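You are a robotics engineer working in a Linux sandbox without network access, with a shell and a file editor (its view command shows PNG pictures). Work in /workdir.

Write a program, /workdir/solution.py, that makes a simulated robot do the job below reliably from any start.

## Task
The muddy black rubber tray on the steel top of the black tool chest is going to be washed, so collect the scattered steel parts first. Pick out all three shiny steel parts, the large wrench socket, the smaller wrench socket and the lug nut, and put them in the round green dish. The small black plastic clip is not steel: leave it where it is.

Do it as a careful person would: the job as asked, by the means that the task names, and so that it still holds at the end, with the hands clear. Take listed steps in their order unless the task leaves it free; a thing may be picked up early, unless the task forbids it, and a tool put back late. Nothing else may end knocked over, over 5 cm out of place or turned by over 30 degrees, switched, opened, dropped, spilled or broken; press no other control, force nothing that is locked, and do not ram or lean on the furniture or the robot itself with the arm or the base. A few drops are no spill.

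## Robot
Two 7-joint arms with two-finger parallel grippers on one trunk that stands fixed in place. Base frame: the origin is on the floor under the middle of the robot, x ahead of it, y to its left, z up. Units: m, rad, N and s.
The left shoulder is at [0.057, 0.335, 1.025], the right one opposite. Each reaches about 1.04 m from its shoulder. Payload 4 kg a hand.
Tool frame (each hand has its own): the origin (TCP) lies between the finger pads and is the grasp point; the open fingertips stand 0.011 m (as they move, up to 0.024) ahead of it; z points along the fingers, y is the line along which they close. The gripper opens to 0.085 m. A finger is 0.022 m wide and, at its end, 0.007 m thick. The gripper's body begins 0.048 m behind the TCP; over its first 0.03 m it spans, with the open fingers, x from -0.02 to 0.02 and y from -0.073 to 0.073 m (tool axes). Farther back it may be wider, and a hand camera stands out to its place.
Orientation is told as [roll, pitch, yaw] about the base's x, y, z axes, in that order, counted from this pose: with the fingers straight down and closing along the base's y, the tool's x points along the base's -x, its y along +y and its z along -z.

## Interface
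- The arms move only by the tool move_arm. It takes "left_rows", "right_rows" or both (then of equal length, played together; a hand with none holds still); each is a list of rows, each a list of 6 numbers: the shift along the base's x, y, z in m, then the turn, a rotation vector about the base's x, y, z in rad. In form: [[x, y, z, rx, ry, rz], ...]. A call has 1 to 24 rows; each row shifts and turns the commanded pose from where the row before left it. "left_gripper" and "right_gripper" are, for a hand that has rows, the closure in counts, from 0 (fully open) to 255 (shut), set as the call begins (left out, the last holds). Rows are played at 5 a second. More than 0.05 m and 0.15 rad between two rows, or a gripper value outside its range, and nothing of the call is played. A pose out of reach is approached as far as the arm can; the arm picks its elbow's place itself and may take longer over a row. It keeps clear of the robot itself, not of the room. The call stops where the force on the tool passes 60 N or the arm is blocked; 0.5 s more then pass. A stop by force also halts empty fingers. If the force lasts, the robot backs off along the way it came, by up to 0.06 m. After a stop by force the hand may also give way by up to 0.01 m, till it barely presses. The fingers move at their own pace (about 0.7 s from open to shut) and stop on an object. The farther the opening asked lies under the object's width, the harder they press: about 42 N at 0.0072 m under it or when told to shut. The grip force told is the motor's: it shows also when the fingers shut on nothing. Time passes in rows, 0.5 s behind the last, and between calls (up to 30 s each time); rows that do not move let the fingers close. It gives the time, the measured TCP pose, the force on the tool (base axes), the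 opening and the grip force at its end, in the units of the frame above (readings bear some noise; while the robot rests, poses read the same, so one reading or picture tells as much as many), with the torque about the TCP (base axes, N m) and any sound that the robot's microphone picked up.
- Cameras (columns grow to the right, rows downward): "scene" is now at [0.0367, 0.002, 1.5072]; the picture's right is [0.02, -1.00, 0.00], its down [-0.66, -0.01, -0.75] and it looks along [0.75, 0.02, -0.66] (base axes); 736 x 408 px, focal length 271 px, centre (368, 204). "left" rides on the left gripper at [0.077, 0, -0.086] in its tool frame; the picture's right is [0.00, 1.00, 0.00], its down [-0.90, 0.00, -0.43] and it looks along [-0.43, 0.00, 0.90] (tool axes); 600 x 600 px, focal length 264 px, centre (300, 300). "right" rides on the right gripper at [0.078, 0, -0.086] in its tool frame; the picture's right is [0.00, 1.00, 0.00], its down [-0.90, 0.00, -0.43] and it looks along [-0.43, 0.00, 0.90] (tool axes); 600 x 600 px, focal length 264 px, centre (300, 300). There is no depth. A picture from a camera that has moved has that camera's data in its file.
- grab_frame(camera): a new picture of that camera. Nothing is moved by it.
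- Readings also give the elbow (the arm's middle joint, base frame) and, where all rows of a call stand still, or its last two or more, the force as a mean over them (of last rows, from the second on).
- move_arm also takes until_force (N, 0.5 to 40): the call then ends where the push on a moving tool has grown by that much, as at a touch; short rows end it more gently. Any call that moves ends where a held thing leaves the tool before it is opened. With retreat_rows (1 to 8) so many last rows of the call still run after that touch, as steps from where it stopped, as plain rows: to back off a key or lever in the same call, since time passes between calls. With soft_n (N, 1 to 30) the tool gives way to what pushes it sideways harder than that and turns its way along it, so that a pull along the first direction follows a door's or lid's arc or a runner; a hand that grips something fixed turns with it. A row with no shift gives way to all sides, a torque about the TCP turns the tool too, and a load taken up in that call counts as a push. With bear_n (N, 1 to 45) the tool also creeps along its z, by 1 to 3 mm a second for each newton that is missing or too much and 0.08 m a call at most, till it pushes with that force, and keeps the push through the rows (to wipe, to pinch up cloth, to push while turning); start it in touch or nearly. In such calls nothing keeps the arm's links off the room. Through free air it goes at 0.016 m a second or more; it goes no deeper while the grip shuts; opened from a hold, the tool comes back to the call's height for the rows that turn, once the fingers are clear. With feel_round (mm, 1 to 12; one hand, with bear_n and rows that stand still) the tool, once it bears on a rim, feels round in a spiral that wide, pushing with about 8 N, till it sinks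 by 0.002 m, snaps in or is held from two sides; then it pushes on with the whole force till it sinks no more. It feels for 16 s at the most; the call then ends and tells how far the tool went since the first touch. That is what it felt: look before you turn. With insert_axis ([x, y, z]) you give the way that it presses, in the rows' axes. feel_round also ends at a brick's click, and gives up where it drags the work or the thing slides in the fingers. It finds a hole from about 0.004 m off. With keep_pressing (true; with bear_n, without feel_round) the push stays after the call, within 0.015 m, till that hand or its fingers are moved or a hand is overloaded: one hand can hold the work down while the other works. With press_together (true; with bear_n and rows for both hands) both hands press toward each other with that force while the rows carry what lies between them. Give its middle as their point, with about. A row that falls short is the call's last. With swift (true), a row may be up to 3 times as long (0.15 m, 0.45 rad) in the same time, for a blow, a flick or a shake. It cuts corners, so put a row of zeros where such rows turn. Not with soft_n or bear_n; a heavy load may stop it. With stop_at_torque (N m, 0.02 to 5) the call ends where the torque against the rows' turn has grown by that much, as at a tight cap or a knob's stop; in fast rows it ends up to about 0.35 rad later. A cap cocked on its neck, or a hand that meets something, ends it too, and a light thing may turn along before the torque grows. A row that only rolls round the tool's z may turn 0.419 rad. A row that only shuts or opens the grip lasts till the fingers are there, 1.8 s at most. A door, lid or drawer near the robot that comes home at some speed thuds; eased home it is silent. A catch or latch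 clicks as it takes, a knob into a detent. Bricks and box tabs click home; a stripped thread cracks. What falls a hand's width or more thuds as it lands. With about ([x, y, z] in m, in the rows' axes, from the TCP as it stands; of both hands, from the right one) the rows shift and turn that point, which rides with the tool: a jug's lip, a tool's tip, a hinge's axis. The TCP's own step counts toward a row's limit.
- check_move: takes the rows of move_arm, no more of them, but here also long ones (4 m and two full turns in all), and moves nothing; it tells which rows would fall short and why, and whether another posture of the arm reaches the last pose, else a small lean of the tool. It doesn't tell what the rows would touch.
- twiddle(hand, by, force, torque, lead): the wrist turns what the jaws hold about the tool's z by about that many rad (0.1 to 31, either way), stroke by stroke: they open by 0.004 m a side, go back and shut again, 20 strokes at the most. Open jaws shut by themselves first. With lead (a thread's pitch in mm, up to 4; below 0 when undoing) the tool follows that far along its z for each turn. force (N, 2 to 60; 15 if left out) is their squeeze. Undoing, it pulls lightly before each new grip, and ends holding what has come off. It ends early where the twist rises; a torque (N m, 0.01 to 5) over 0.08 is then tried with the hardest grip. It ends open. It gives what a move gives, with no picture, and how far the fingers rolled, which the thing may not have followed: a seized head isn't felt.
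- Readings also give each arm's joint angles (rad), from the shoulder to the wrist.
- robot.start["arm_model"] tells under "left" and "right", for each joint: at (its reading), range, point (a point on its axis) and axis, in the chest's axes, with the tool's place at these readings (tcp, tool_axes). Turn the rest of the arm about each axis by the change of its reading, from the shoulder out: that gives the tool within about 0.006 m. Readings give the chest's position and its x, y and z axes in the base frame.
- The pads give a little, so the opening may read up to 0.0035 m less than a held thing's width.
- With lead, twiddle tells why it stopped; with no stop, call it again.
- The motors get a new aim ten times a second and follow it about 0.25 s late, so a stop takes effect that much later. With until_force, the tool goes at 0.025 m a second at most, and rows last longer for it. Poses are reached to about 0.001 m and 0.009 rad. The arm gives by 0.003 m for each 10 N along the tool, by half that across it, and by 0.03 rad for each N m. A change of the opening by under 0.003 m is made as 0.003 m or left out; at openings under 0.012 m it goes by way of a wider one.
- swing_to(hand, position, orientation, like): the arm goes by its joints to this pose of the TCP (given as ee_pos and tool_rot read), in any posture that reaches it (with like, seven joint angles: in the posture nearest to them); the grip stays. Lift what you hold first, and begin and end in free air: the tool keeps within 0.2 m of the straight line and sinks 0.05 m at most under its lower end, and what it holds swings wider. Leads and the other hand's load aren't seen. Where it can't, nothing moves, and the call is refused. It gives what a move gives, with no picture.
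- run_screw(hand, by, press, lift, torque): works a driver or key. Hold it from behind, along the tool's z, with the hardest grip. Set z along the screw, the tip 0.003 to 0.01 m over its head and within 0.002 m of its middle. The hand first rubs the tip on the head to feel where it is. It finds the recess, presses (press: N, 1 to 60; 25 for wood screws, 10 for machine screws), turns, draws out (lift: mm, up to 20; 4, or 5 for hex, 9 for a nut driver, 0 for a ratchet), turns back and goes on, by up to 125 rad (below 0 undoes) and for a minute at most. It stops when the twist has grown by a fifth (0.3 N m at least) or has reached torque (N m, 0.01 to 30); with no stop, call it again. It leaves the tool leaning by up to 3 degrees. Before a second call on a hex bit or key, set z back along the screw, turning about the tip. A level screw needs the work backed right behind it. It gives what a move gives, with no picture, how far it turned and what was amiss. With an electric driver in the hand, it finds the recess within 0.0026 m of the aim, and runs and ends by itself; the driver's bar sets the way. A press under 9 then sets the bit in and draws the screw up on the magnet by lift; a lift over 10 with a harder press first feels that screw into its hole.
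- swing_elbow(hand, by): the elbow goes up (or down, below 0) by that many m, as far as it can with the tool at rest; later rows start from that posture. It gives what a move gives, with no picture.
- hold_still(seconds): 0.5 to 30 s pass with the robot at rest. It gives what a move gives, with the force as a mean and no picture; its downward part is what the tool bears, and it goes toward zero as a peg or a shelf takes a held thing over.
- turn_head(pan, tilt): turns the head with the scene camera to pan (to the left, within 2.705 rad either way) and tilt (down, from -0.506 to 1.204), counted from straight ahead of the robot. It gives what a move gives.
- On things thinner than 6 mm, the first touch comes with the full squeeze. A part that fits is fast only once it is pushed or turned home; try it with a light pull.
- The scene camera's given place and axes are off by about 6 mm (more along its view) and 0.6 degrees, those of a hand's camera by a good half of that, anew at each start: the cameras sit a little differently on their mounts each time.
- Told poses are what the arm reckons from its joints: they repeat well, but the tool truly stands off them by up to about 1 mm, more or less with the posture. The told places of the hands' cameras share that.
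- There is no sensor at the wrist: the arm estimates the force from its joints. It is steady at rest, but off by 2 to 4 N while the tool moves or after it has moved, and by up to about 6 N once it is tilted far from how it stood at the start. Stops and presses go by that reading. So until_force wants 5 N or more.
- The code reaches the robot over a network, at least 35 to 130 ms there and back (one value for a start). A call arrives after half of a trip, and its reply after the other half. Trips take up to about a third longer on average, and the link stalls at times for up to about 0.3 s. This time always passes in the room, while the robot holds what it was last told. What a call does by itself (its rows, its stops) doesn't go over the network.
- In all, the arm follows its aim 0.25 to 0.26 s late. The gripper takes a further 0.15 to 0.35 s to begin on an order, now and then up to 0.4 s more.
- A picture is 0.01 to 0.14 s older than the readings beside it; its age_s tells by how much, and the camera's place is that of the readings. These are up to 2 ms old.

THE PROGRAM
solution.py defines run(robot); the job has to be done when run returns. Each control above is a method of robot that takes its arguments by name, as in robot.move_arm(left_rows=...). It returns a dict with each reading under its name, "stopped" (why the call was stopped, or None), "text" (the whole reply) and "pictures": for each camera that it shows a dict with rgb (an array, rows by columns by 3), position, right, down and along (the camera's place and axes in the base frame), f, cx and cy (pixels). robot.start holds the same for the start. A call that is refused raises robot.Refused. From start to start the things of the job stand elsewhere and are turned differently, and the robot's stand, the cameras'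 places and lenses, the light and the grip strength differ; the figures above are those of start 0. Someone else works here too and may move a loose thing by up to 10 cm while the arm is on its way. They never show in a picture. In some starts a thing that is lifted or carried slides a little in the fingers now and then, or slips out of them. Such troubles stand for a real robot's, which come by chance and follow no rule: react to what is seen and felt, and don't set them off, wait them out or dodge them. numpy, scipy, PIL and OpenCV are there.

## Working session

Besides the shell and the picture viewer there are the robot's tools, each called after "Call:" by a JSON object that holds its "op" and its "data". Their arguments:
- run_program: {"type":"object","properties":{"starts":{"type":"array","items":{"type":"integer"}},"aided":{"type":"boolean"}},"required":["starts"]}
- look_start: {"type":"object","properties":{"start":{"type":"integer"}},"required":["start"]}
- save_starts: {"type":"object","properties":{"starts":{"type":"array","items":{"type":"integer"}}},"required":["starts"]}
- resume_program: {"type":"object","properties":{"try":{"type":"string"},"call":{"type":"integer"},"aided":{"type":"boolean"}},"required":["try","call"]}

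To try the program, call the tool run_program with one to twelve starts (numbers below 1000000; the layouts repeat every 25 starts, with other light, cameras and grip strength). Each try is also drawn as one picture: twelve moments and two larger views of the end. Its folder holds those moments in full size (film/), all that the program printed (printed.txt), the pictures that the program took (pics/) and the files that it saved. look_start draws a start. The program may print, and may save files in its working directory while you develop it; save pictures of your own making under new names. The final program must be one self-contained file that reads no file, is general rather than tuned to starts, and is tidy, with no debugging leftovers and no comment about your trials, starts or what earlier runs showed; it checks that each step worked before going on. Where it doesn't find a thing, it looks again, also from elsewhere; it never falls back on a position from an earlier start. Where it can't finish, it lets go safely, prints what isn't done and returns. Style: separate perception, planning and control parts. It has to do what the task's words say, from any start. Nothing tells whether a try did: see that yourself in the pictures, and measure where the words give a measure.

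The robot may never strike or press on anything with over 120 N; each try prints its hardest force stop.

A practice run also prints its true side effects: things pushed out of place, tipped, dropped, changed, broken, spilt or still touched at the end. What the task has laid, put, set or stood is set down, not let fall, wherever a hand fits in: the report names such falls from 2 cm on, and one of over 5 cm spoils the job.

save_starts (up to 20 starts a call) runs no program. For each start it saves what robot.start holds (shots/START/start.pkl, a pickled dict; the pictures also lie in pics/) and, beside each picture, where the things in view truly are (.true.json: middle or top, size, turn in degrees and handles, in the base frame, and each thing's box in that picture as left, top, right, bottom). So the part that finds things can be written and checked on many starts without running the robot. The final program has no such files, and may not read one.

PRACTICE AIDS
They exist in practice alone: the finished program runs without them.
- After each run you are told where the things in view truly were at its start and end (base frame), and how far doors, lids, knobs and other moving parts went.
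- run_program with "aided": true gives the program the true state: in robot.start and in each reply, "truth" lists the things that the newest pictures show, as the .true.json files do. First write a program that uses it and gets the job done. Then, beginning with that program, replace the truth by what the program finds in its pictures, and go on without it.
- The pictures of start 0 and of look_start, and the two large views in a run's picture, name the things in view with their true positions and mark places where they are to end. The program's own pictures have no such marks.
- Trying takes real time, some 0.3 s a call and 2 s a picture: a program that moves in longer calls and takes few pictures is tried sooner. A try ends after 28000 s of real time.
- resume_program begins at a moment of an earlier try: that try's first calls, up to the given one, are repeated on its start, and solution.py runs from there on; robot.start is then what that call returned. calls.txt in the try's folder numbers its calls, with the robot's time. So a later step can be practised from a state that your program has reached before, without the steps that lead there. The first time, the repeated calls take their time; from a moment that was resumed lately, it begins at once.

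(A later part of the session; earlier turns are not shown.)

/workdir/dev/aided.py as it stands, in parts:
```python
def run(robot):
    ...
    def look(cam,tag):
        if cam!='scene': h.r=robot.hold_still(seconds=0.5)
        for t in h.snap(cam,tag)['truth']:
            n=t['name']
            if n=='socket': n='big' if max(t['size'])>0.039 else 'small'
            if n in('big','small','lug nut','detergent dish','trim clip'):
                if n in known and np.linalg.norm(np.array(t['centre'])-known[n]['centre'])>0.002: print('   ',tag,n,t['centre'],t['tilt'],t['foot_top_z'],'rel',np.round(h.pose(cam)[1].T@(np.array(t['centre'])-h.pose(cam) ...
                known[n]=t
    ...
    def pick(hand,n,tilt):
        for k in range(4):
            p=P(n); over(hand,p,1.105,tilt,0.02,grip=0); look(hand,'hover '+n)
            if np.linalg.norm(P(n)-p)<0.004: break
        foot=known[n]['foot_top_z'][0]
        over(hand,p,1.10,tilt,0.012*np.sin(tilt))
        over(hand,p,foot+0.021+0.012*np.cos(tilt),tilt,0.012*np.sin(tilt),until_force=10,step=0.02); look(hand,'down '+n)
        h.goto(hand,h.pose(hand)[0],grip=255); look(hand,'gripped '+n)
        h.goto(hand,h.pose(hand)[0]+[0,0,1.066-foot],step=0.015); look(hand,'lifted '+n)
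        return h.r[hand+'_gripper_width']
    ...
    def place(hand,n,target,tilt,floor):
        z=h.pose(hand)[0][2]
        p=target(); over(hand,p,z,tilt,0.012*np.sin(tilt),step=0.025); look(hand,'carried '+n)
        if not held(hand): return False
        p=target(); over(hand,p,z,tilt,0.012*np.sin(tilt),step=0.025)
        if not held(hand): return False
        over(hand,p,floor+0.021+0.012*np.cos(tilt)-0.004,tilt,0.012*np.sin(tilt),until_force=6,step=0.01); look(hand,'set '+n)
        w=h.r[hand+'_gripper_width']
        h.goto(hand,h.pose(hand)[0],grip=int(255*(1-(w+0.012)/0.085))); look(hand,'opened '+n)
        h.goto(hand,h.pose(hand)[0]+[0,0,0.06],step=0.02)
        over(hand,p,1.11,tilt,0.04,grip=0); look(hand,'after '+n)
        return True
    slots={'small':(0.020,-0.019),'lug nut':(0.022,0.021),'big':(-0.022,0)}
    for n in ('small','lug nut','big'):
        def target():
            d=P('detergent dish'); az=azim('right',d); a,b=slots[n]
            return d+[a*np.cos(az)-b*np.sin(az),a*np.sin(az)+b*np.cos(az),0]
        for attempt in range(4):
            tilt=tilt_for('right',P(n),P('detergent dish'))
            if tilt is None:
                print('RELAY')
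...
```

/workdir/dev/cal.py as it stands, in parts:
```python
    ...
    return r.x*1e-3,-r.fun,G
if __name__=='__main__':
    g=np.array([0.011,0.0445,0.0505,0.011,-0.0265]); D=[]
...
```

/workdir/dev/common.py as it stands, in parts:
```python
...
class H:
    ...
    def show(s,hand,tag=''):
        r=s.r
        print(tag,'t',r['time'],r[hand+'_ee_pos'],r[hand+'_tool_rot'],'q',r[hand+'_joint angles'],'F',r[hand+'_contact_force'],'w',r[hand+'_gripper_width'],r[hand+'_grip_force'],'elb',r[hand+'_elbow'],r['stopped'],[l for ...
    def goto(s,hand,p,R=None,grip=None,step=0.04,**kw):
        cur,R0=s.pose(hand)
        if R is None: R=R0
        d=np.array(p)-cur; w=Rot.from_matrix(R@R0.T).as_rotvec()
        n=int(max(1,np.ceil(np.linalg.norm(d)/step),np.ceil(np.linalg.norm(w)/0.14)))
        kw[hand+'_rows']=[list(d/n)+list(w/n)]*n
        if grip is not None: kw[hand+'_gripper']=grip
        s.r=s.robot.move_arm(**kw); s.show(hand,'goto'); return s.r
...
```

Call:
{"op": "run_program", "data": {"starts": [0,1,2,3], "aided": true}}

```text
start 0: the program ran to its end; ended at 129 s after 96 calls; force stops 0; side effects: none; picture: runs/004_start0/film.png
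truly, at the start (base frame, m): socket middle [0.685, 0.24, 1.043], turned -90.0 degrees; detergent dish middle [0.795, -0.273, 1.031], turned 137.0 degrees; socket middle [0.605, 0.01, 1.041], turned -90.0 degrees; lug nut middle [0.695, 0.12, 1.039], turned -90.0 degrees; chest key middle [0.57, -0.259, 1.02], turned -90.0 degrees; chest lock knob middle [0.479, -0.035, 0.947], turned to 0.0 degrees (shut 0.0, open 90.0); trim clip middle [0.585, 0.16, 1.032], turned -90.0 degrees
truly, at the end (base frame, m): socket middle [0.773, -0.274, 1.04], turned -128.0 degrees; detergent dish middle [0.795, -0.273, 1.031], turned 137.0 degrees; socket middle [0.818, -0.294, 1.038], turned -123.0 degrees; lug nut middle [0.816, -0.25, 1.036], turned -115.0 degrees; chest key middle [0.57, -0.259, 1.02], turned -90.0 degrees
truly, parts that move: chest lock knob turns from 0 (shut) to 90 (open) degrees: 0 at the start, 0 to 0 on the way, 0 at the end; wide top chest drawer slides from 0 (shut) to 464 (open) mm: 0 at the start, 0 to 0 on the way, 0 at the end; tablet screen turns from 0 (shut) to 115 (open) degrees: 110.1 at the start, 110.1 to 110.1 on the way, 110.1 at the end; tablet power key slides from 0 (shut) to 3 (open) mm: -0 at the start, -0 to -0 on the way, -0 at the end; first right chest drawer slides from 0 (shut) to 464 (open) mm: 0 at the start, 0 to 0 on the way, 0 at the end; first left chest drawer slides from 0 (shut) to 464 (open) mm: 0 at the start, 0 to 0 on the way, 0 at the end
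0.0 elb [0.3271, -0.178, 1.313] None []
goto t 98.7 [0.6782, 0.2337, 1.0992] [0.002, 0.782, -2.394] q [0.552, 0.866, -0.576, 0.737, 0.597, 0.857, -0.237] F [0.8, -2.9, -1.4] w 0.0849 0.1 elb [0.3351, -0.169, 1.3] None []
goto t 101.2 [0.6792, 0.234, 1.0525] [0.002, 0.782, -2.394] q [0.538, 0.878, -0.539, 0.862, 0.614, 0.726, -0.295] F [0.6, -3.1, 0.0] w 0.0849 0.1 elb [0.3389, -0.1711, 1.2959] None []
goto t 104.1 [0.6788, 0.2344, 1.0522] [-0.004, 0.785, -2.396] q [0.536, 0.876, -0.541, 0.869, 0.614, 0.716, -0.297] F [1.0, -2.7, 1.3] w 0.0357 41.6 elb [0.3391, -0.1718, 1.2969] None []
goto t 106.7 [0.679, 0.2345, 1.0952] [-0.005, 0.784, -2.398] q [0.552, 0.866, -0.564, 0.745, 0.583, 0.84, -0.236] F [1.2, -1.2, -3.4] w 0.0357 41.7 elb [0.3348, -0.169, 1.3] None []
    lifted big big [0.685, 0.24, 1.086] 0 [1.066, 1.106] rel [-0.0008 -0.0001  0.0123]
goto t 112.7 [0.765, -0.2758, 1.0945] [-0.005, 0.783, -3.063] q [-0.211, 0.504, -0.459, 1.382, 0.459, 0.543, -0.33] F [3.2, -1.8, -1.6] w 0.0357 41.9 elb [0.255, -0.3781, 1.3949] None []
    carried big big [0.773, -0.275, 1.086] 0 [1.066, 1.106] rel [-0.0007 -0.0002  0.0121]
goto t 114.7 [0.765, -0.2759, 1.0951] [-0.002, 0.784, -3.063] q [-0.208, 0.503, -0.456, 1.381, 0.461, 0.545, -0.332] F [2.5, -2.0, -1.3] w 0.0357 42.2 elb [0.2549, -0.3771, 1.3952] None []
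goto t 117.6 [0.7644, -0.2749, 1.0492] [-0.002, 0.787, -3.054] q [-0.176, 0.531, -0.391, 1.482, 0.499, 0.405, -0.38] F [-0.5, -2.9, -0.3] w 0.0357 41.8 elb [0.267, -0.373, 1.389] stopped in row 6 (right hand): the force on the tool changed by as much as was asked; the commanded pose now lies on the row's line, as far along as the tool got []
    set big big [0.773, -0.274, 1.04] 0 [1.02, 1.06] rel [-0.0004 -0.0001  0.0126]
goto t 120.0 [0.7644, -0.2749, 1.0492] [0.005, 0.785, -3.049] q [-0.169, 0.531, -0.386, 1.48, 0.503, 0.408, -0.382] F [0.5, -1.8, -0.8] w 0.0484 0.0 elb [0.2669, -0.371, 1.3891] None []
goto t 122.7 [0.764, -0.275, 1.1099] [0.005, 0.785, -3.049] q [-0.209, 0.49, -0.461, 1.354, 0.435, 0.578, -0.297] F [0.7, -2.9, -1.7] w 0.0484 0.1 elb [0.2502, -0.3771, 1.3969] None []
goto t 124.0 [0.7333, -0.2785, 1.1092] [0.006, 0.787, -3.049] q [-0.243, 0.419, -0.471, 1.466, 0.414, 0.532, -0.298] F [2.8, -2.3, -0.7] w 0.0853 0.0 elb [0.2219, -0.3771, 1.4101] None []
goto t 128.7 [0.4204, -0.5496, 1.2503] [-0.006, 0.614, 2.632] q [-0.764, -0.152, -0.138, 1.52, -0.099, 1.162, 0.126] F [0.8, -3.7, -0.3] w 0.0853 0.0 elb [0.0099, -0.2891, 1.441] None []

start 1: the program ran to its end; ended at 156 s after 126 calls; force stops 0; side effects: none; picture: runs/004_start1/film.png
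truly, at the start (base frame, m): socket middle [0.713, 0.29, 1.043], turned -90.0 degrees; detergent dish middle [0.812, -0.278, 1.031], turned -138.0 degrees; socket middle [0.633, 0.06, 1.041], turned -90.0 degrees; lug nut middle [0.723, 0.17, 1.039], turned -90.0 degrees; chest key middle [0.52, -0.209, 1.02], turned -90.0 degrees; chest lock knob middle [0.429, 0.015, 0.947], turned to 0.0 degrees (shut 0.0, open 90.0)
truly, at the end (base frame, m): socket middle [0.79, -0.279, 1.04], turned -133.0 degrees; detergent dish middle [0.812, -0.278, 1.031], turned -138.0 degrees; socket middle [0.833, -0.298, 1.038], turned -123.0 degrees; lug nut middle [0.832, -0.255, 1.036], turned -115.0 degrees; chest key middle [0.52, -0.209, 1.02], turned -90.0 degrees; trim clip middle [0.613, 0.21, 1.032], turned -90.0 degrees
truly, parts that move: chest lock knob turns from 0 (shut) to 90 (open) degrees: 0 at the start, 0 to 0 on the way, 0 at the end; wide top chest drawer slides from 0 (shut) to 464 (open) mm: 0 at the start, 0 to 0 on the way, 0 at the end; tablet power key slides from 0 (shut) to 3 (open) mm: -0 at the start, -0 to -0 on the way, -0 at the end; tablet screen turns from 0 (shut) to 115 (open) degrees: 110.1 at the start, 110.1 to 110.1 on the way, 110.1 at the end; first right chest drawer slides from 0 (shut) to 464 (open) mm: 0 at the start, 0 to 0 on the way, 0 at the end; first left chest drawer slides from 0 (shut) to 464 (open) mm: 0 at the start, 0 to 0 on the way, 0 at the end
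6, 1.9, -0.5] w 0.0852 0.0 elb [0.3201, -0.266, 1.349] None []
goto t 128.3 [0.6673, 0.0947, 1.0996] [0.005, 0.616, -2.524] q [0.293, 0.733, -0.759, 0.96, 0.672, 1.011, -0.33] F [-0.6, 1.2, -1.4] w 0.0852 0.1 elb [0.328, -0.2559, 1.3399] None []
goto t 130.7 [0.6676, 0.0953, 1.0534] [-0.002, 0.609, -2.527] q [0.271, 0.761, -0.761, 1.068, 0.717, 0.908, -0.393] F [0.0, 0.5, 0.9] w 0.0852 0.1 elb [0.3388, -0.26, 1.332] None []
goto t 134.0 [0.6675, 0.0954, 1.0531] [0.0, 0.607, -2.527] q [0.271, 0.761, -0.759, 1.068, 0.717, 0.908, -0.393] F [0.0, 0.7, 0.8] w 0.0357 37.0 elb [0.3388, -0.26, 1.332] None []
goto t 136.4 [0.6669, 0.0958, 1.0959] [-0.002, 0.609, -2.527] q [0.291, 0.744, -0.775, 0.955, 0.682, 1.019, -0.335] F [0.7, 1.2, -1.2] w 0.0357 37.1 elb [0.332, -0.2561, 1.3378] None []
    lifted big big [0.672, 0.1, 1.086] 0 [1.066, 1.105] rel [-0.0002 -0.0007  0.0118]
goto t 141.3 [0.7839, -0.2801, 1.095] [-0.003, 0.609, -3.065] q [-0.25, 0.679, -0.681, 1.038, 0.576, 0.956, -0.302] F [0.0, 3.3, -1.4] w 0.0357 37.0 elb [0.312, -0.401, 1.3551] None []
    carried big big [0.791, -0.28, 1.086] 0 [1.066, 1.106] rel [-0.0003  0.0002  0.0125]
goto t 143.2 [0.7832, -0.2805, 1.0955] [-0.001, 0.609, -3.065] q [-0.258, 0.682, -0.705, 1.04, 0.599, 0.963, -0.314] F [-0.1, 2.7, -1.5] w 0.0357 36.6 elb [0.312, -0.404, 1.3539] None []
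goto t 146.1 [0.7834, -0.2801, 1.0501] [-0.002, 0.611, -3.065] q [-0.264, 0.696, -0.667, 1.159, 0.621, 0.831, -0.365] F [-0.8, 2.1, 0.8] w 0.0357 37.0 elb [0.3159, -0.4062, 1.35] stopped in row 5 (right hand): the force on the tool changed by as much as was asked; the commanded pose now lies on the row's line, as far along as the tool got []
    set big big [0.79, -0.279, 1.04] 0 [1.02, 1.06] rel [-0.0004 -0.0006  0.012 ]
goto t 148.4 [0.7835, -0.2801, 1.05] [-0.002, 0.611, -3.065] q [-0.262, 0.696, -0.667, 1.159, 0.621, 0.831, -0.365] F [-0.5, 2.2, 0.4] w 0.0477 0.0 elb [0.3159, -0.4062, 1.35] None []
goto t 150.8 [0.7831, -0.2796, 1.1097] [-0.002, 0.611, -3.065] q [-0.243, 0.674, -0.688, 1.004, 0.571, 0.993, -0.291] F [0.0, 1.6, -1.2] w 0.0477 0.1 elb [0.31, -0.3989, 1.3559] None []
goto t 152.1 [0.7502, -0.2832, 1.1097] [0.002, 0.612, -3.065] q [-0.3, 0.588, -0.7, 1.155, 0.546, 0.929, -0.318] F [0.2, 1.4, -0.5] w 0.0852 0.1 elb [0.2781, -0.4051, 1.3769] None []
goto t 156.3 [0.4206, -0.5493, 1.2501] [0.002, 0.612, 2.644] q [-1.127, -0.159, -0.417, 1.511, -0.19, 1.175, 0.216] F [0.2, 2.4, 0.1] w 0.0852 0.0 elb [0.025, -0.27, 1.44] None []

start 2: the program ran to its end; ended at 121 s after 96 calls; force stops 0; side effects: none; picture: runs/004_start2/film.png
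truly, at the start (base frame, m): socket middle [0.665, 0.114, 1.043], turned -90.0 degrees; detergent dish middle [0.719, -0.34, 1.031], turned 2.0 degrees; socket middle [0.585, -0.116, 1.041], turned -90.0 degrees; lug nut middle [0.675, -0.006, 1.039], turned -90.0 degrees; chest key middle [0.52, -0.308, 1.02], turned -90.0 degrees; chest lock knob middle [0.429, -0.085, 0.947], turned to 0.0 degrees (shut 0.0, open 90.0); trim clip middle [0.565, 0.034, 1.032], turned -90.0 degrees; molded floor liner middle [0.625, -0.006, 1.03], turned -90.0 degrees
truly, at the end (base frame, m): socket middle [0.697, -0.34, 1.04], turned -122.0 degrees; detergent dish middle [0.719, -0.34, 1.031], turned 2.0 degrees; socket middle [0.739, -0.363, 1.038], turned -114.0 degrees; lug nut middle [0.741, -0.32, 1.036], turned -118.0 degrees; chest key middle [0.52, -0.308, 1.02], turned -90.0 degrees; foam cannon head middle [0.6, 0.78, 0.966], turned -90.0 degrees
truly, parts that move: chest lock knob turns from 0 (shut) to 90 (open) degrees: 0 at the start, 0 to 0 on the way, 0 at the end; wide top chest drawer slides from 0 (shut) to 464 (open) mm: 0 at the start, 0 to 0 on the way, 0 at the end; tablet power key slides from 0 (shut) to 3 (open) mm: -0 at the start, -0 to -0 on the way, -0 at the end; tablet screen turns from 0 (shut) to 115 (open) degrees: 110.1 at the start, 110.1 to 110.1 on the way, 110.1 at the end; first right chest drawer slides from 0 (shut) to 464 (open) mm: 0 at the start, 0 to 0 on the way, 0 at the end; first left chest drawer slides from 0 (shut) to 464 (open) mm: 0 at the start, 0 to 0 on the way, 0 at the end
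32] F [2.4, 1.8, 0.2] w 0.0853 0.0 elb [0.26, -0.2722, 1.3909] None []
goto t 91.6 [0.6357, 0.0589, 1.0997] [0.004, 0.613, -2.539] q [0.33, 0.555, -0.485, 1.176, 0.387, 0.867, -0.234] F [0.4, 0.3, 0.1] w 0.0853 0.0 elb [0.2701, -0.265, 1.384] None []
goto t 94.1 [0.6348, 0.0592, 1.0544] [0.004, 0.614, -2.539] q [0.333, 0.574, -0.457, 1.29, 0.41, 0.735, -0.271] F [0.8, -1.0, 1.2] w 0.0853 0.0 elb [0.2749, -0.262, 1.38] None []
goto t 97.6 [0.6349, 0.0589, 1.0545] [0.004, 0.614, -2.541] q [0.333, 0.572, -0.457, 1.29, 0.41, 0.733, -0.271] F [0.8, -1.1, 1.1] w 0.0365 20.7 elb [0.2749, -0.262, 1.38] None []
goto t 100.2 [0.6342, 0.0598, 1.098] [0.004, 0.614, -2.539] q [0.319, 0.559, -0.508, 1.185, 0.408, 0.862, -0.248] F [2.0, -1.0, -1.8] w 0.0365 20.3 elb [0.271, -0.2671, 1.383] None []
    lifted big big [0.641, 0.063, 1.086] 0 [1.066, 1.105] rel [-0.0005  0.0006  0.0132]
goto t 105.5 [0.6911, -0.3402, 1.0965] [-0.01, 0.611, 3.129] q [-0.281, 0.387, -0.379, 1.424, 0.223, 0.752, -0.154] F [0.2, -0.4, -0.8] w 0.0365 20.8 elb [0.209, -0.379, 1.415] None []
    carried big big [0.698, -0.34, 1.086] 1 [1.066, 1.106] rel [-0.0012 -0.0003  0.0132]
goto t 107.5 [0.6899, -0.3398, 1.0961] [0.002, 0.611, 3.136] q [-0.271, 0.382, -0.372, 1.429, 0.236, 0.75, -0.162] F [-0.6, -1.0, -0.7] w 0.0365 20.3 elb [0.208, -0.377, 1.416] None []
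goto t 110.4 [0.6901, -0.3394, 1.0514] [0.002, 0.613, 3.136] q [-0.253, 0.41, -0.342, 1.534, 0.264, 0.618, -0.195] F [0.5, -0.6, 2.4] w 0.0365 20.5 elb [0.2187, -0.3769, 1.411] stopped in row 6 (right hand): the force on the tool changed by as much as was asked; the commanded pose now lies on the row's line, as far along as the tool got []
    set big big [0.697, -0.34, 1.04] 0 [1.02, 1.06] rel [-0.0009  0.0005  0.0133]
goto t 112.9 [0.6902, -0.3394, 1.0514] [0.002, 0.611, 3.136] q [-0.253, 0.41, -0.342, 1.532, 0.264, 0.618, -0.194] F [0.7, -0.4, 2.2] w 0.0487 0.1 elb [0.2187, -0.3769, 1.411] None []
goto t 115.5 [0.6897, -0.3395, 1.1123] [0.002, 0.611, 3.136] q [-0.265, 0.372, -0.367, 1.391, 0.22, 0.796, -0.147] F [0.6, -0.2, -1.2] w 0.0487 0.0 elb [0.2039, -0.3751, 1.418] None []
goto t 116.8 [0.6572, -0.3396, 1.1091] [0.001, 0.612, 3.136] q [-0.298, 0.297, -0.375, 1.508, 0.19, 0.75, -0.134] F [0.1, -0.5, 0.9] w 0.0853 0.1 elb [0.1741, -0.3708, 1.4281] None []
goto t 120.6 [0.419, -0.5508, 1.2507] [-0.009, 0.611, 2.639] q [-0.66, -0.15, -0.044, 1.518, -0.086, 1.166, 0.122] F [0.5, -1.5, 1.5] w 0.0853 0.1 elb [0.007, -0.295, 1.441] None []

start 3: the program crashed; ended at 117 s after 94 calls; force stops 0; side effects: socket is still touched; picture: runs/004_start3/film.png
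truly, at the start (base frame, m): socket middle [0.615, 0.303, 1.043], turned -90.0 degrees; detergent dish middle [0.563, -0.395, 1.031], turned 156.0 degrees; socket middle [0.535, 0.073, 1.041], turned -90.0 degrees; lug nut middle [0.625, 0.183, 1.039], turned -90.0 degrees; chest key middle [0.47, -0.259, 1.02], turned -90.0 degrees; chest lock knob middle [0.379, -0.035, 0.947], turned to 0.0 degrees (shut 0.0, open 90.0); trim clip middle [0.515, 0.223, 1.032], turned -90.0 degrees; molded floor liner middle [0.575, 0.183, 1.03], turned -90.0 degrees; foam cannon head middle [0.55, 0.829, 0.966], turned -90.0 degrees
truly, at the end (base frame, m): socket middle [0.613, 0.304, 1.086], turned -91.0 degrees; detergent dish middle [0.563, -0.395, 1.031], turned 156.0 degrees; socket middle [0.58, -0.419, 1.038], turned -139.0 degrees; trim clip middle [0.515, 0.223, 1.032], turned -90.0 degrees; molded floor liner middle [0.575, 0.183, 1.03], turned -90.0 degrees; tablet with keyboard middle [0.853, 0.24, 1.02], turned -93.0 degrees; tablet screen middle [0.945, 0.235, 1.126], turned to 110.1 degrees (shut 0.0, open 115.0); wax jar middle [0.95, 0.445, 1.076], turned -90.0 degrees; lid middle [0.95, 0.445, 1.128], turned -90.0 degrees; first left chest drawer middle [0.618, 0.294, 0.681], slid to 0.0 (shut 0.0, open 0.464); foam cannon head middle [0.55, 0.829, 0.966], turned -90.0 degrees; chest lock knob middle [0.379, -0.035, 0.947], turned to 0.0 degrees (shut 0.0, open 90.0); wide top chest drawer middle [0.602, -0.038, 0.816], slid to 0.0 (shut 0.0, open 0.464)
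truly, parts that move: chest lock knob turns from 0 (shut) to 90 (open) degrees: 0 at the start, 0 to 0 on the way, 0 at the end; tablet power key slides from 0 (shut) to 3 (open) mm: -0 at the start, -0 to -0 on the way, -0 at the end; wide top chest drawer slides from 0 (shut) to 464 (open) mm: 0 at the start, 0 to 0 on the way, 0 at the end; tablet screen turns from 0 (shut) to 115 (open) degrees: 110.1 at the start, 110.1 to 110.1 on the way, 110.1 at the end; first left chest drawer slides from 0 (shut) to 464 (open) mm: 0 at the start, 0 to 0 on the way, 0 at the end; first right chest drawer slides from 0 (shut) to 464 (open) mm: 0 at the start, 0 to 0 on the way, 0 at the end
 0.0 20.7 elb [0.33, -0.151, 1.2939] stopped in row 3 (right hand): the held thing left the tool; the commanded pose is now the measured one []
LOST big
goto t 103.8 [0.578, 0.2978, 1.1549] [0.0, 0.785, -2.283] q [0.66, 0.824, -0.75, 0.693, 0.752, 0.995, -0.305] F [0.9, 0.1, 0.8] w 0.0848 0.1 elb [0.3061, -0.148, 1.3138] None []
goto t 105.9 [0.6007, 0.288, 1.1049] [0.0, 0.785, -2.283] q [0.593, 0.845, -0.731, 0.824, 0.756, 0.857, -0.332] F [0.4, 0.2, 1.7] w 0.0848 0.2 elb [0.322, -0.161, 1.3071] None []
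goto t 107.8 [0.6086, 0.2973, 1.1] [0.0, 0.786, -2.283] q [0.616, 0.881, -0.728, 0.759, 0.756, 0.876, -0.307] F [1.4, 0.4, 0.7] w 0.0848 0.1 elb [0.327, -0.1488, 1.2949] None []
goto t 110.2 [0.6087, 0.298, 1.052] [0.0, 0.786, -2.291] q [0.595, 0.901, -0.709, 0.888, 0.822, 0.756, -0.408] F [0.5, -0.2, 3.2] w 0.0848 0.1 elb [0.335, -0.152, 1.2901] None []
goto t 113.2 [0.6085, 0.2981, 1.0523] [0.002, 0.786, -2.29] q [0.597, 0.901, -0.709, 0.888, 0.822, 0.757, -0.408] F [0.5, 0.4, 3.3] w 0.0361 24.7 elb [0.334, -0.152, 1.2898] None []
goto t 115.5 [0.6074, 0.2988, 1.095] [0.002, 0.784, -2.29] q [0.62, 0.887, -0.733, 0.77, 0.782, 0.871, -0.335] F [0.9, -1.2, -1.3] w 0.0361 24.0 elb [0.327, -0.1481, 1.2939] None []
    lifted big big [0.613, 0.304, 1.086] 0 [1.066, 1.106] rel [-0.001   0.0002  0.0118]
Traceback (most recent call last):
  File "solution.py", line 102, in run
    if held('right') and place('right',n,target,tilt,1.019): break
                         ~~~~~^^^^^^^^^^^^^^^^^^^^^^^^^^^^^
  File "solution.py", line 78, in place
    p=target(); over(hand,p,z,tilt,0.012*np.sin(tilt),step=0.025); look(hand,'carried '+n)
                ~~~~^^^^^^^^^^^^^^^^^^^^^^^^^^^^^^^^^^^^^^^^^^^^^
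  File "solution.py", line 60, in over
    return h.goto(hand,list(p[:2]-back*u+side*v)+[z],frame(az,tilt),**kw)
           ~~~~~~^^^^^^^^^^^^^^^^^^^^^^^^^^^^^^^^^^^^^^^^^^^^^^^^^^^^^^^^
  File "solution.py", line 25, in goto
    s.r=s.robot.move_arm(**kw); s.show(hand,'goto'); return s.r
        ~~~~~~~~~~~~~~~~^^^^^^
Refused: the rows must be a list of 1 to 24 entries
```

```bash
cd /workdir; for s in 0 1 2 3; do echo == $s; grep -E "^    |LOST|RELAY|stopped|reach" runs/004_start$s/printed.txt | cut -c1-330| sed -e 's/q \[[^]]*\]//; s/elb \[[^]]*\]//'; done; grep -B8 -A6 LOST runs/004_start3/printed.txt | cut -c1-260
```

```text
== 0
    hover small small [0.66, 0.034, 1.041] 0 [1.023, 1.06] rel [0.0271 0.011  0.0976]
    lifted small small [0.66, 0.035, 1.083] 0 [1.065, 1.102] rel [-0.0018 -0.0005  0.0148]
    carried small small [0.818, -0.29, 1.083] 0 [1.065, 1.102] rel [-0.0013  0.0001  0.0151]
goto t 50.7 [0.8102, -0.2904, 1.051] [0.003, 0.607, -3.081]  F [0.8, -1.5, 2.3] w 0.0267 41.8  stopped in row 6 (right hand): the force on the tool changed by as much as was asked; the commanded pose now lies on the row's line, as far along as the 
    set small small [0.818, -0.289, 1.038] 0 [1.02, 1.057] rel [-0.001  -0.0008  0.0151]
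    lifted lug nut lug nut [0.695, 0.121, 1.081] 0 [1.065, 1.097] rel [-0.0026 -0.0003  0.017 ]
    carried lug nut lug nut [0.817, -0.25, 1.081] 1 [1.065, 1.097] rel [-0.0022 -0.0005  0.0168]
goto t 83.7 [0.8085, -0.2515, 1.0513] [-0.003, 0.609, -3.035]  F [0.6, -1.3, 2.3] w 0.0192 41.3  stopped in row 6 (right hand): the force on the tool changed by as much as was asked; the commanded pose now lies on the row's line, as far along as the
    set lug nut lug nut [0.816, -0.25, 1.036] 0 [1.02, 1.052] rel [-0.0025 -0.0002  0.0169]
    opened lug nut small [0.818, -0.293, 1.038] 0 [1.02, 1.057] rel [-0.0035  0.0427  0.0136]
    lifted big big [0.685, 0.24, 1.086] 0 [1.066, 1.106] rel [-0.0008 -0.0001  0.0123]
    carried big big [0.773, -0.275, 1.086] 0 [1.066, 1.106] rel [-0.0007 -0.0002  0.0121]
goto t 117.6 [0.7644, -0.2749, 1.0492] [-0.002, 0.787, -3.054]  F [-0.5, -2.9, -0.3] w 0.0357 41.8  stopped in row 6 (right hand): the force on the tool changed by as much as was asked; the commanded pose now lies on the row's line, as far along as th
    set big big [0.773, -0.274, 1.04] 0 [1.02, 1.06] rel [-0.0004 -0.0001  0.0126]
== 1
    lifted small small [0.634, 0.059, 1.084] 0 [1.066, 1.103] rel [-0.0012 -0.0005  0.0146]
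    carried small small [0.834, -0.295, 1.084] 1 [1.066, 1.103] rel [-0.0015 -0.0002  0.0143]
    set small small [0.833, -0.295, 1.039] 1 [1.02, 1.057] rel [-0.0014 -0.0006  0.0134]
    lifted lug nut lug nut [0.723, 0.17, 1.082] 1 [1.066, 1.098] rel [-0.004  -0.0005  0.0155]
    carried lug nut lug nut [0.831, -0.255, 1.079] 1 [1.062, 1.095] rel [-0.0056 -0.0007  0.018 ]
goto t 76.9 [0.8247, -0.2558, 1.0539] [0.005, 0.701, -3.033]  F [0.9, 2.3, 1.2] w 0.0192 36.7  stopped in row 6 (right hand): the force on the tool changed by as much as was asked; the commanded pose now lies on the row's line, as far along as the t
    set lug nut lug nut [0.832, -0.255, 1.036] 1 [1.02, 1.053] rel [-0.0059  0.      0.0184]
    opened lug nut small [0.833, -0.297, 1.038] 0 [1.02, 1.057] rel [-0.0074  0.0419  0.0148]
RELAY
    hover big big [0.756, 0.231, 1.043] 0 [1.023, 1.063] rel [0.0116 0.0558 0.0904]
    lifted big big [0.756, 0.23, 1.085] 0 [1.066, 1.105] rel [-0.0013  0.0005  0.0136]
    carried big big [0.673, 0.1, 1.085] 0 [1.065, 1.105] rel [-0.0011  0.0001  0.0138]
    set big big [0.673, 0.099, 1.042] 0 [1.023, 1.062] rel [-0.0014  0.0003  0.0138]
    lifted big big [0.672, 0.1, 1.086] 0 [1.066, 1.105] rel [-0.0002 -0.0007  0.0118]
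    carried big big [0.791, -0.28, 1.086] 0 [1.066, 1.106] rel [-0.0003  0.0002  0.0125]
goto t 146.1 [0.7834, -0.2801, 1.0501] [-0.002, 0.611, -3.065]  F [-0.8, 2.1, 0.8] w 0.0357 37.0  stopped in row 5 (right hand): the force on the tool changed by as much as was asked; the commanded pose now lies on the row's line, as far along as th
    set big big [0.79, -0.279, 1.04] 0 [1.02, 1.06] rel [-0.0004 -0.0006  0.012 ]
== 2
    lifted small small [0.585, -0.117, 1.085] 0 [1.066, 1.103] rel [-0.0008  0.0006  0.0137]
    carried small small [0.739, -0.359, 1.084] 0 [1.066, 1.103] rel [-0.0014 -0.0001  0.0139]
    set small small [0.739, -0.36, 1.039] 1 [1.02, 1.057] rel [-0.0008  0.0006  0.0137]
    lifted lug nut lug nut [0.675, -0.006, 1.082] 0 [1.066, 1.098] rel [-0.0023 -0.0002  0.0151]
    carried lug nut lug nut [0.74, -0.319, 1.082] 0 [1.066, 1.098] rel [-0.0027  0.0002  0.0153]
goto t 76.8 [0.7347, -0.3197, 1.0501] [-0.002, 0.615, -3.12]  F [-0.2, 0.1, 2.3] w 0.0191 21.2  stopped in row 5 (right hand): the force on the tool changed by as much as was asked; the commanded pose now lies on the row's line, as far along as the t
    set lug nut lug nut [0.741, -0.32, 1.036] 0 [1.02, 1.052] rel [-0.003   0.0005  0.0151]
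    opened lug nut small [0.739, -0.363, 1.038] 0 [1.02, 1.057] rel [-0.0042  0.0434  0.0118]
    hover big big [0.641, 0.063, 1.043] 0 [1.023, 1.063] rel [-0.0598  0.0267  0.0343]
    lifted big big [0.641, 0.063, 1.086] 0 [1.066, 1.105] rel [-0.0005  0.0006  0.0132]
    carried big big [0.698, -0.34, 1.086] 1 [1.066, 1.106] rel [-0.0012 -0.0003  0.0132]
goto t 110.4 [0.6901, -0.3394, 1.0514] [0.002, 0.613, 3.136]  F [0.5, -0.6, 2.4] w 0.0365 20.5  stopped in row 6 (right hand): the force on the tool changed by as much as was asked; the commanded pose now lies on the row's line, as far along as the 
    set big big [0.697, -0.34, 1.04] 0 [1.02, 1.06] rel [-0.0009  0.0005  0.0133]
== 3
    lifted small small [0.536, 0.072, 1.084] 0 [1.065, 1.102] rel [-0.0015  0.0005  0.014 ]
    carried small small [0.581, -0.417, 1.084] 1 [1.066, 1.103] rel [-0.0019  0.0005  0.0144]
goto t 49.1 [0.5744, -0.4149, 1.051] [0.0, 0.605, 2.983]  F [0.9, 1.3, 3.1] w 0.0263 24.9  stopped in row 5 (right hand): the force on the tool changed by as much as was asked; the commanded pose now lies on the row's line, as far along as the too
    set small small [0.58, -0.416, 1.038] 0 [1.02, 1.057] rel [-0.002  -0.      0.0145]
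    lifted lug nut lug nut [0.625, 0.183, 1.082] 0 [1.066, 1.098] rel [-0.0022  0.0003  0.0161]
    carried lug nut lug nut [0.587, -0.376, 1.082] 0 [1.066, 1.098] rel [-0.0031 -0.0004  0.0156]
goto t 80.2 [0.5813, -0.3767, 1.051] [0.002, 0.613, 3.072]  F [0.8, 0.0, 2.2] w 0.0193 24.6  stopped in row 6 (right hand): the force on the tool changed by as much as was asked; the commanded pose now lies on the row's line, as far along as the tool 
    set lug nut lug nut [0.587, -0.377, 1.036] 0 [1.02, 1.052] rel [-0.004  -0.0001  0.0156]
    opened lug nut small [0.58, -0.419, 1.038] 0 [1.02, 1.057] rel [-0.006   0.0422  0.0119]
goto t 101.3 [0.6082, 0.2974, 1.0945] [0.0, 0.785, -2.283]  F [1.9, 0.5, 0.3] w 0.0 20.7  stopped in row 3 (right hand): the held thing left the tool; the commanded pose is now the measured one []
LOST big
    lifted big big [0.613, 0.304, 1.086] 0 [1.066, 1.106] rel [-0.001   0.0002  0.0118]
    if held('right') and place('right',n,target,tilt,1.019): break
                         ~~~~~^^^^^^^^^^^^^^^^^^^^^^^^^^^^^
    p=target(); over(hand,p,z,tilt,0.012*np.sin(tilt),step=0.025); look(hand,'carried '+n)
                ~~~~^^^^^^^^^^^^^^^^^^^^^^^^^^^^^^^^^^^^^^^^^^^^^
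    return h.goto(hand,list(p[:2]-back*u+side*v)+[z],frame(az,tilt),**kw)
           ~~~~~~^^^^^^^^^^^^^^^^^^^^^^^^^^^^^^^^^^^^^^^^^^^^^^^^^^^^^^^^
    s.r=s.robot.move_arm(**kw); s.show(hand,'goto'); return s.r
        ~~~~~~~~~~~~~~~~^^^^^^
           ~~~~~~~~~~~~^^
    opened lug nut small [0.58, -0.419, 1.038] 0 [1.02, 1.057] rel [-0.006   0.0422  0.0119]
goto t 85.1 [0.5809, -0.3773, 1.1107] [0.002, 0.604, 3.072] q [-0.614, 0.138, -0.586, 1.703, 0.131, 0.721, -0.086] F [1.4, 0.7, 0.4] w 0.0311 0.1 elb [0.101, -0.367, 1.442] None []
goto t 86.5 [0.5479, -0.3735, 1.1093] [0.002, 0.614, 3.058] q [-0.66, 0.042, -0.583, 1.803, 0.04, 0.689, -0.023] F [1.9, -0.3, 1.9] w 0.0848 0.1 elb [0.0671, -0.344, 1.445] None []
goto t 91.5 [0.602, 0.2888, 1.1046] [-0.004, 0.78, -2.292] q [0.59, 0.862, -0.775, 0.803, 0.799, 0.885, -0.346] F [0.5, -0.8, 0.5] w 0.0848 0.2 elb [0.3272, -0.1599, 1.302] None []
goto t 93.7 [0.6101, 0.2966, 1.1002] [0.002, 0.785, -2.283] q [0.604, 0.892, -0.771, 0.757, 0.801, 0.887, -0.321] F [1.1, 0.2, 0.5] w 0.0851 0.1 elb [0.331, -0.1509, 1.2929] None []
goto t 96.1 [0.6081, 0.2964, 1.0513] [0.002, 0.785, -2.283] q [0.585, 0.899, -0.721, 0.899, 0.827, 0.752, -0.403] F [1.6, 0.4, 1.2] w 0.0848 0.1 elb [0.336, -0.1551, 1.29] None []
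goto t 98.8 [0.608, 0.2964, 1.0521] [0.002, 0.785, -2.281] q [0.586, 0.899, -0.721, 0.897, 0.827, 0.754, -0.401] F [1.6, 0.1, 1.0] w 0.0361 24.6 elb [0.336, -0.1551, 1.29] None []
goto t 101.3 [0.6082, 0.2974, 1.0945] [0.0, 0.785, -2.283] q [0.607, 0.887, -0.749, 0.777, 0.785, 0.866, -0.326] F [1.9, 0.5, 0.3] w 0.0 20.7 elb [0.33, -0.151, 1.2939] stopped in row 3 (right hand): the held thing left the tool; the commanded pose is now the 
LOST big
goto t 103.8 [0.578, 0.2978, 1.1549] [0.0, 0.785, -2.283] q [0.66, 0.824, -0.75, 0.693, 0.752, 0.995, -0.305] F [0.9, 0.1, 0.8] w 0.0848 0.1 elb [0.3061, -0.148, 1.3138] None []
goto t 105.9 [0.6007, 0.288, 1.1049] [0.0, 0.785, -2.283] q [0.593, 0.845, -0.731, 0.824, 0.756, 0.857, -0.332] F [0.4, 0.2, 1.7] w 0.0848 0.2 elb [0.322, -0.161, 1.3071] None []
goto t 107.8 [0.6086, 0.2973, 1.1] [0.0, 0.786, -2.283] q [0.616, 0.881, -0.728, 0.759, 0.756, 0.876, -0.307] F [1.4, 0.4, 0.7] w 0.0848 0.1 elb [0.327, -0.1488, 1.2949] None []
goto t 110.2 [0.6087, 0.298, 1.052] [0.0, 0.786, -2.291] q [0.595, 0.901, -0.709, 0.888, 0.822, 0.756, -0.408] F [0.5, -0.2, 3.2] w 0.0848 0.1 elb [0.335, -0.152, 1.2901] None []
goto t 113.2 [0.6085, 0.2981, 1.0523] [0.002, 0.786, -2.29] q [0.597, 0.901, -0.709, 0.888, 0.822, 0.757, -0.408] F [0.5, 0.4, 3.3] w 0.0361 24.7 elb [0.334, -0.152, 1.2898] None []
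goto t 115.5 [0.6074, 0.2988, 1.095] [0.002, 0.784, -2.29] q [0.62, 0.887, -0.733, 0.77, 0.782, 0.871, -0.335] F [0.9, -1.2, -1.3] w 0.0361 24.0 elb [0.327, -0.1481, 1.2939] None []
```

View /workdir/runs/004_start1/film.png

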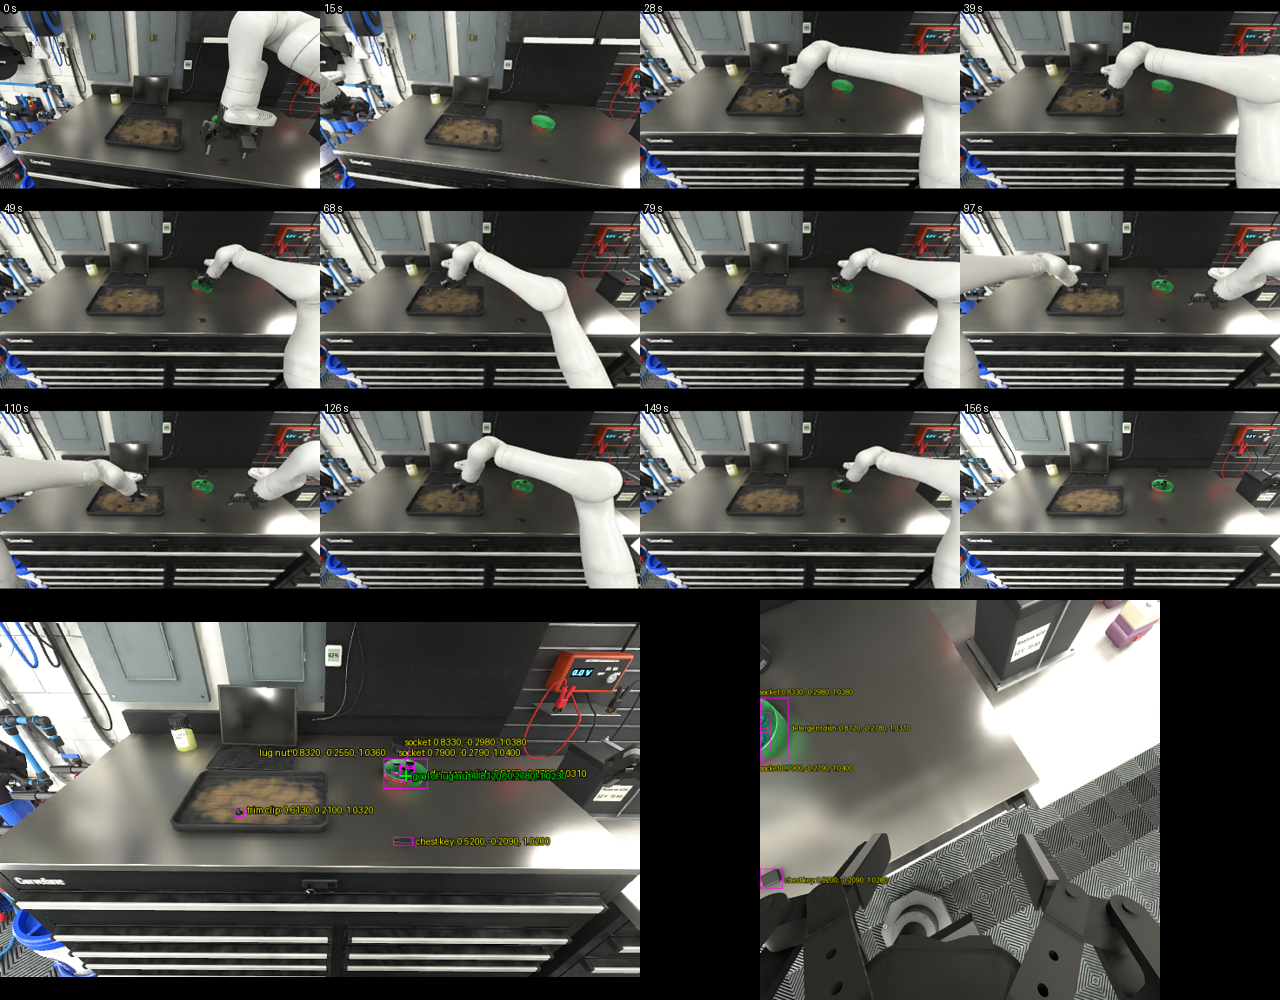

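```bash
cd /workdir; cat > dev/show.py <<'EOF'
import sys,pickle,cv2,numpy as np
def show(L,out,cols=4,size=450):
    T=[]
    for e in L:
        im=np.ascontiguousarray(e['pic']['rgb'][...,::-1]); s=size/im.shape[1]
        im=cv2.resize(im,None,fx=s,fy=s,interpolation=cv2.INTER_AREA); t=np.zeros((size,size,3),np.uint8); t[:im.shape[0],:im.shape[1]]=im[:size,:size]
        cv2.putText(t,e['tag'],(3,14),0,0.5,(0,255,255),1); T.append(t)
    while len(T)%cols: T.append(T[0]*0)
    cv2.imwrite(out,np.vstack([np.hstack(T[i:i+cols]) for i in range(0,len(T),cols)]))
if __name__=='__main__':
    L=pickle.load(open(sys.argv[1]+'/log.pkl','rb'))
    L=[e for e in L if e['tag'].split()[0] in sys.argv[2].split(',')]
    show(L[:16],'a.png')
EOF
python dev/show.py runs/004_start2 survey,hover,down,carried,after
```

```text
(no output)
```

View /workdir/a.png

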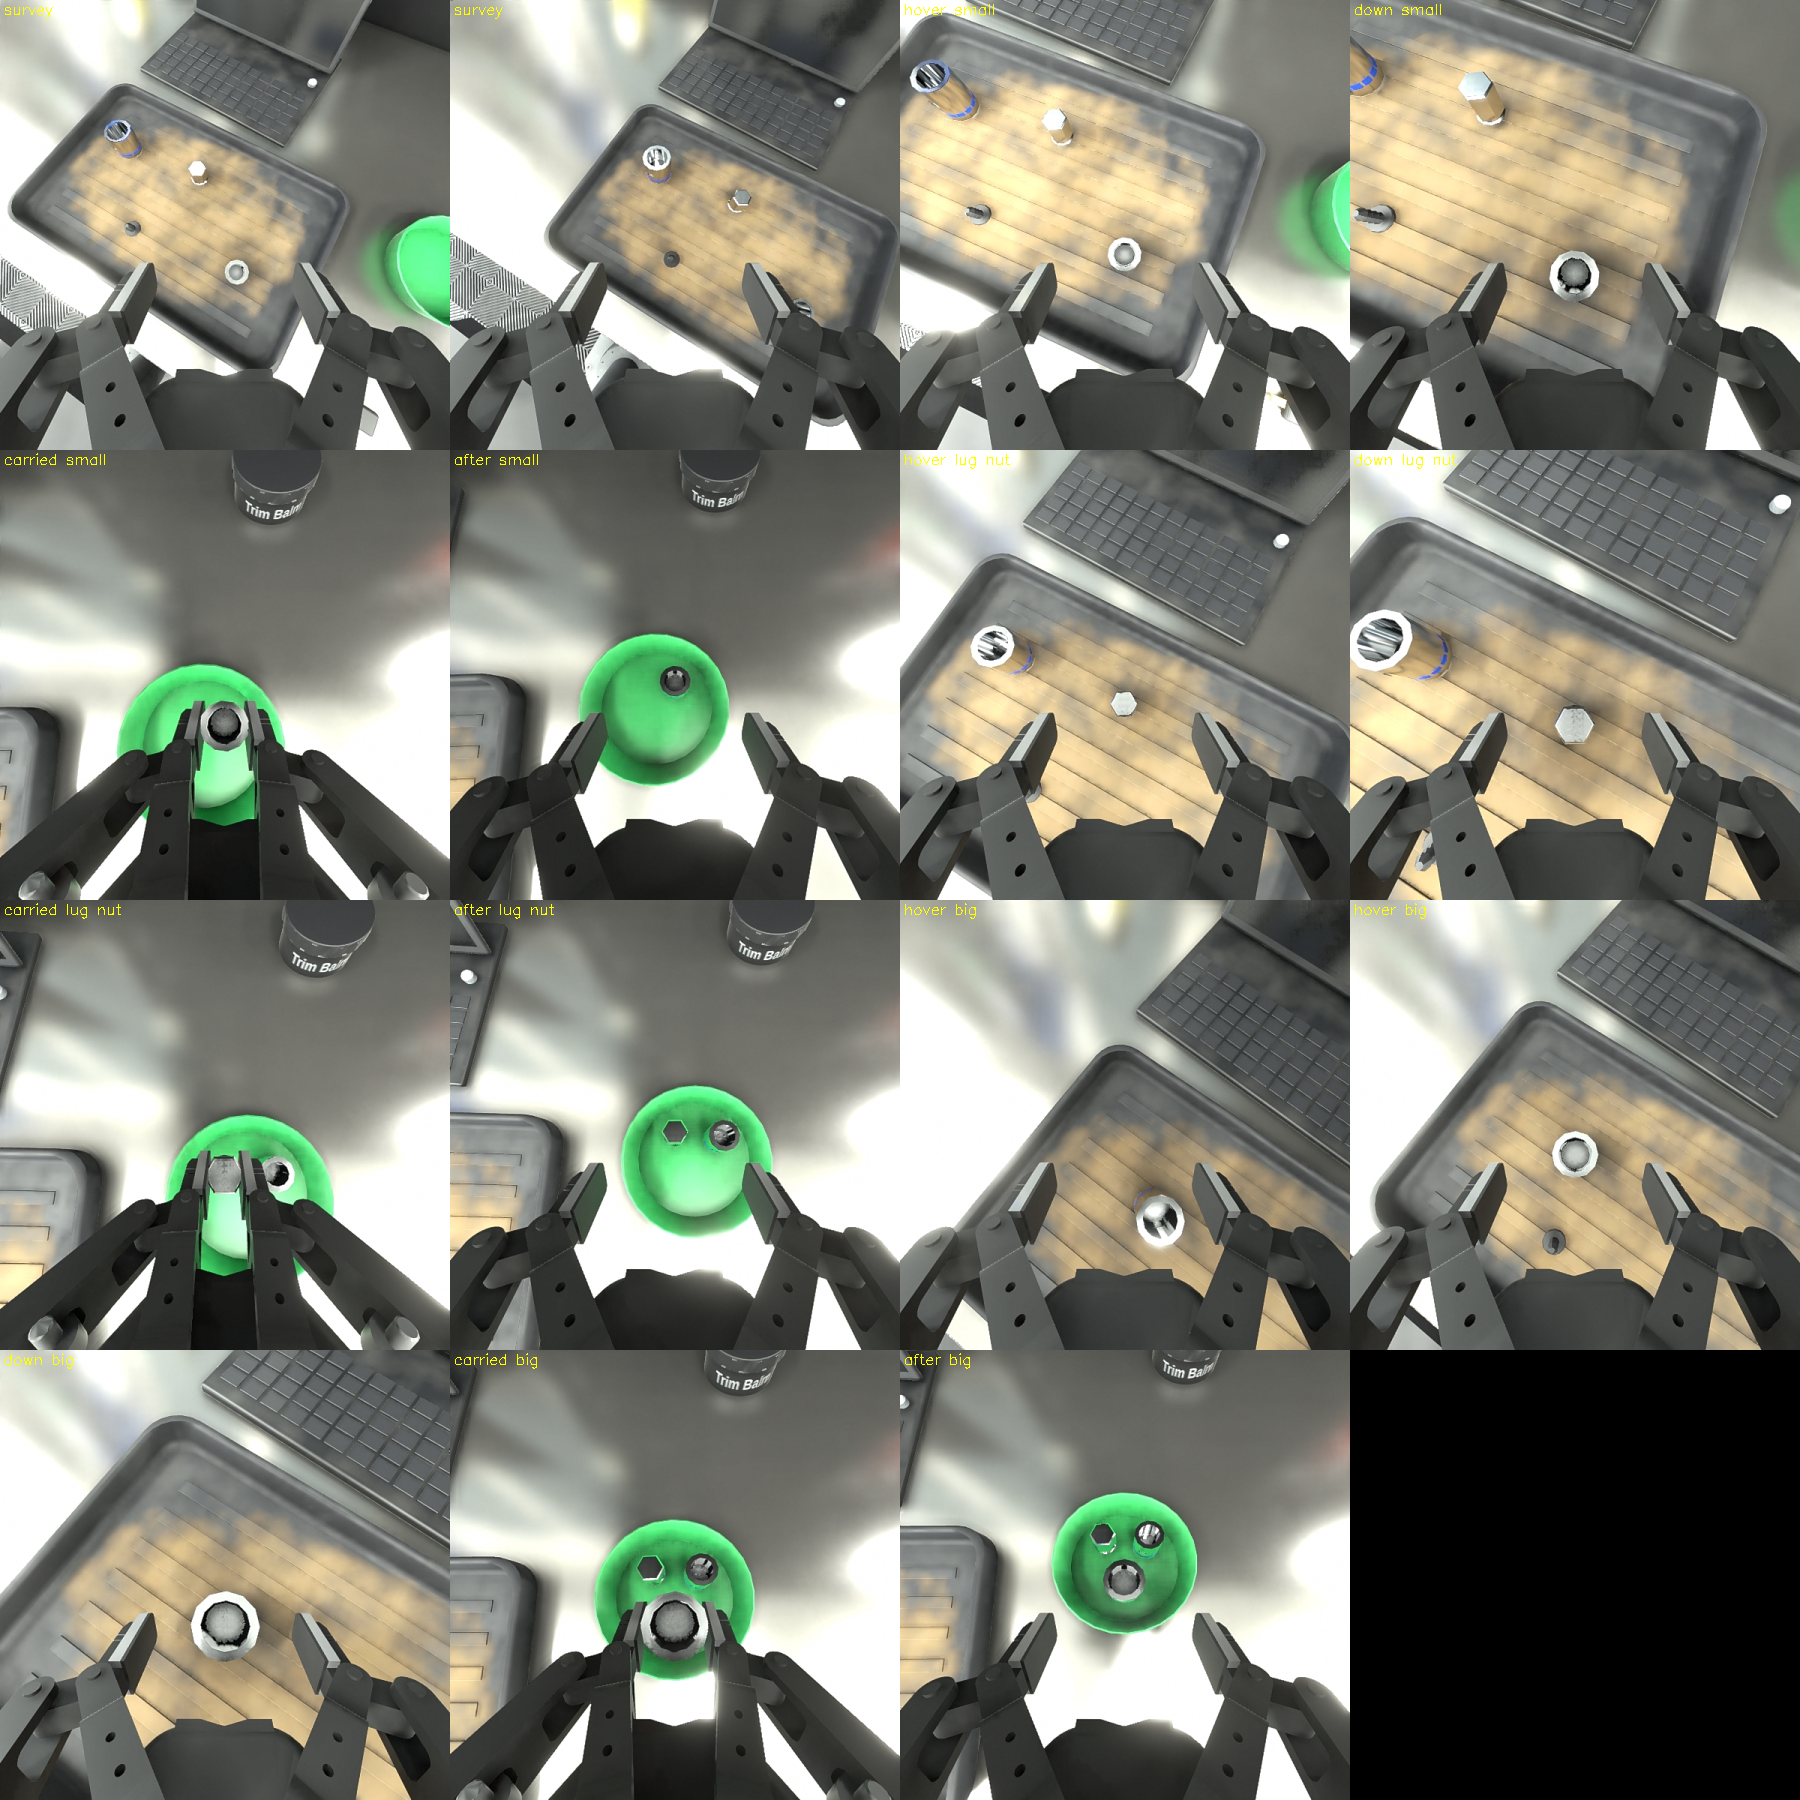

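```bash
cd /workdir; python - <<'EOF'
s=open('dev/common.py').read()
s=s.replace("n=int(max(1,np.ceil(np.linalg.norm(d)/step),np.ceil(np.linalg.norm(w)/0.14)))","n=int(min(24,max(1,np.ceil(np.linalg.norm(d)/step),np.ceil(np.linalg.norm(w)/0.14))))")
s=s.replace("""        print(tag,'t',""","""        if r['stopped'] or 'reach' in r['text'] or 'ound' in r['text']: print(tag,'t',""")
s=s.replace("'q',r[hand+'_joint angles'],","").replace("'elb',r[hand+'_elbow'],r['stopped']","(r['stopped'] or '')[:70]")
open('dev/common.py','w').write(s)
s=open('dev/aided.py').read()
s=s.replace("'small':(0.020,-0.019),'lug nut':(0.022,0.021),'big':(-0.022,0)","'small':(0.020,-0.021),'lug nut':(0.020,0.025),'big':(-0.022,0)")
s=s.replace("; look(hand,'gripped '+n)","").replace("; look(hand,'opened '+n)","").replace("; look(hand,'set '+n)","")
open('dev/aided.py','w').write(s)
EOF
cat dev/common.py dev/aided.py > solution.py
```

```text
(no output)
```

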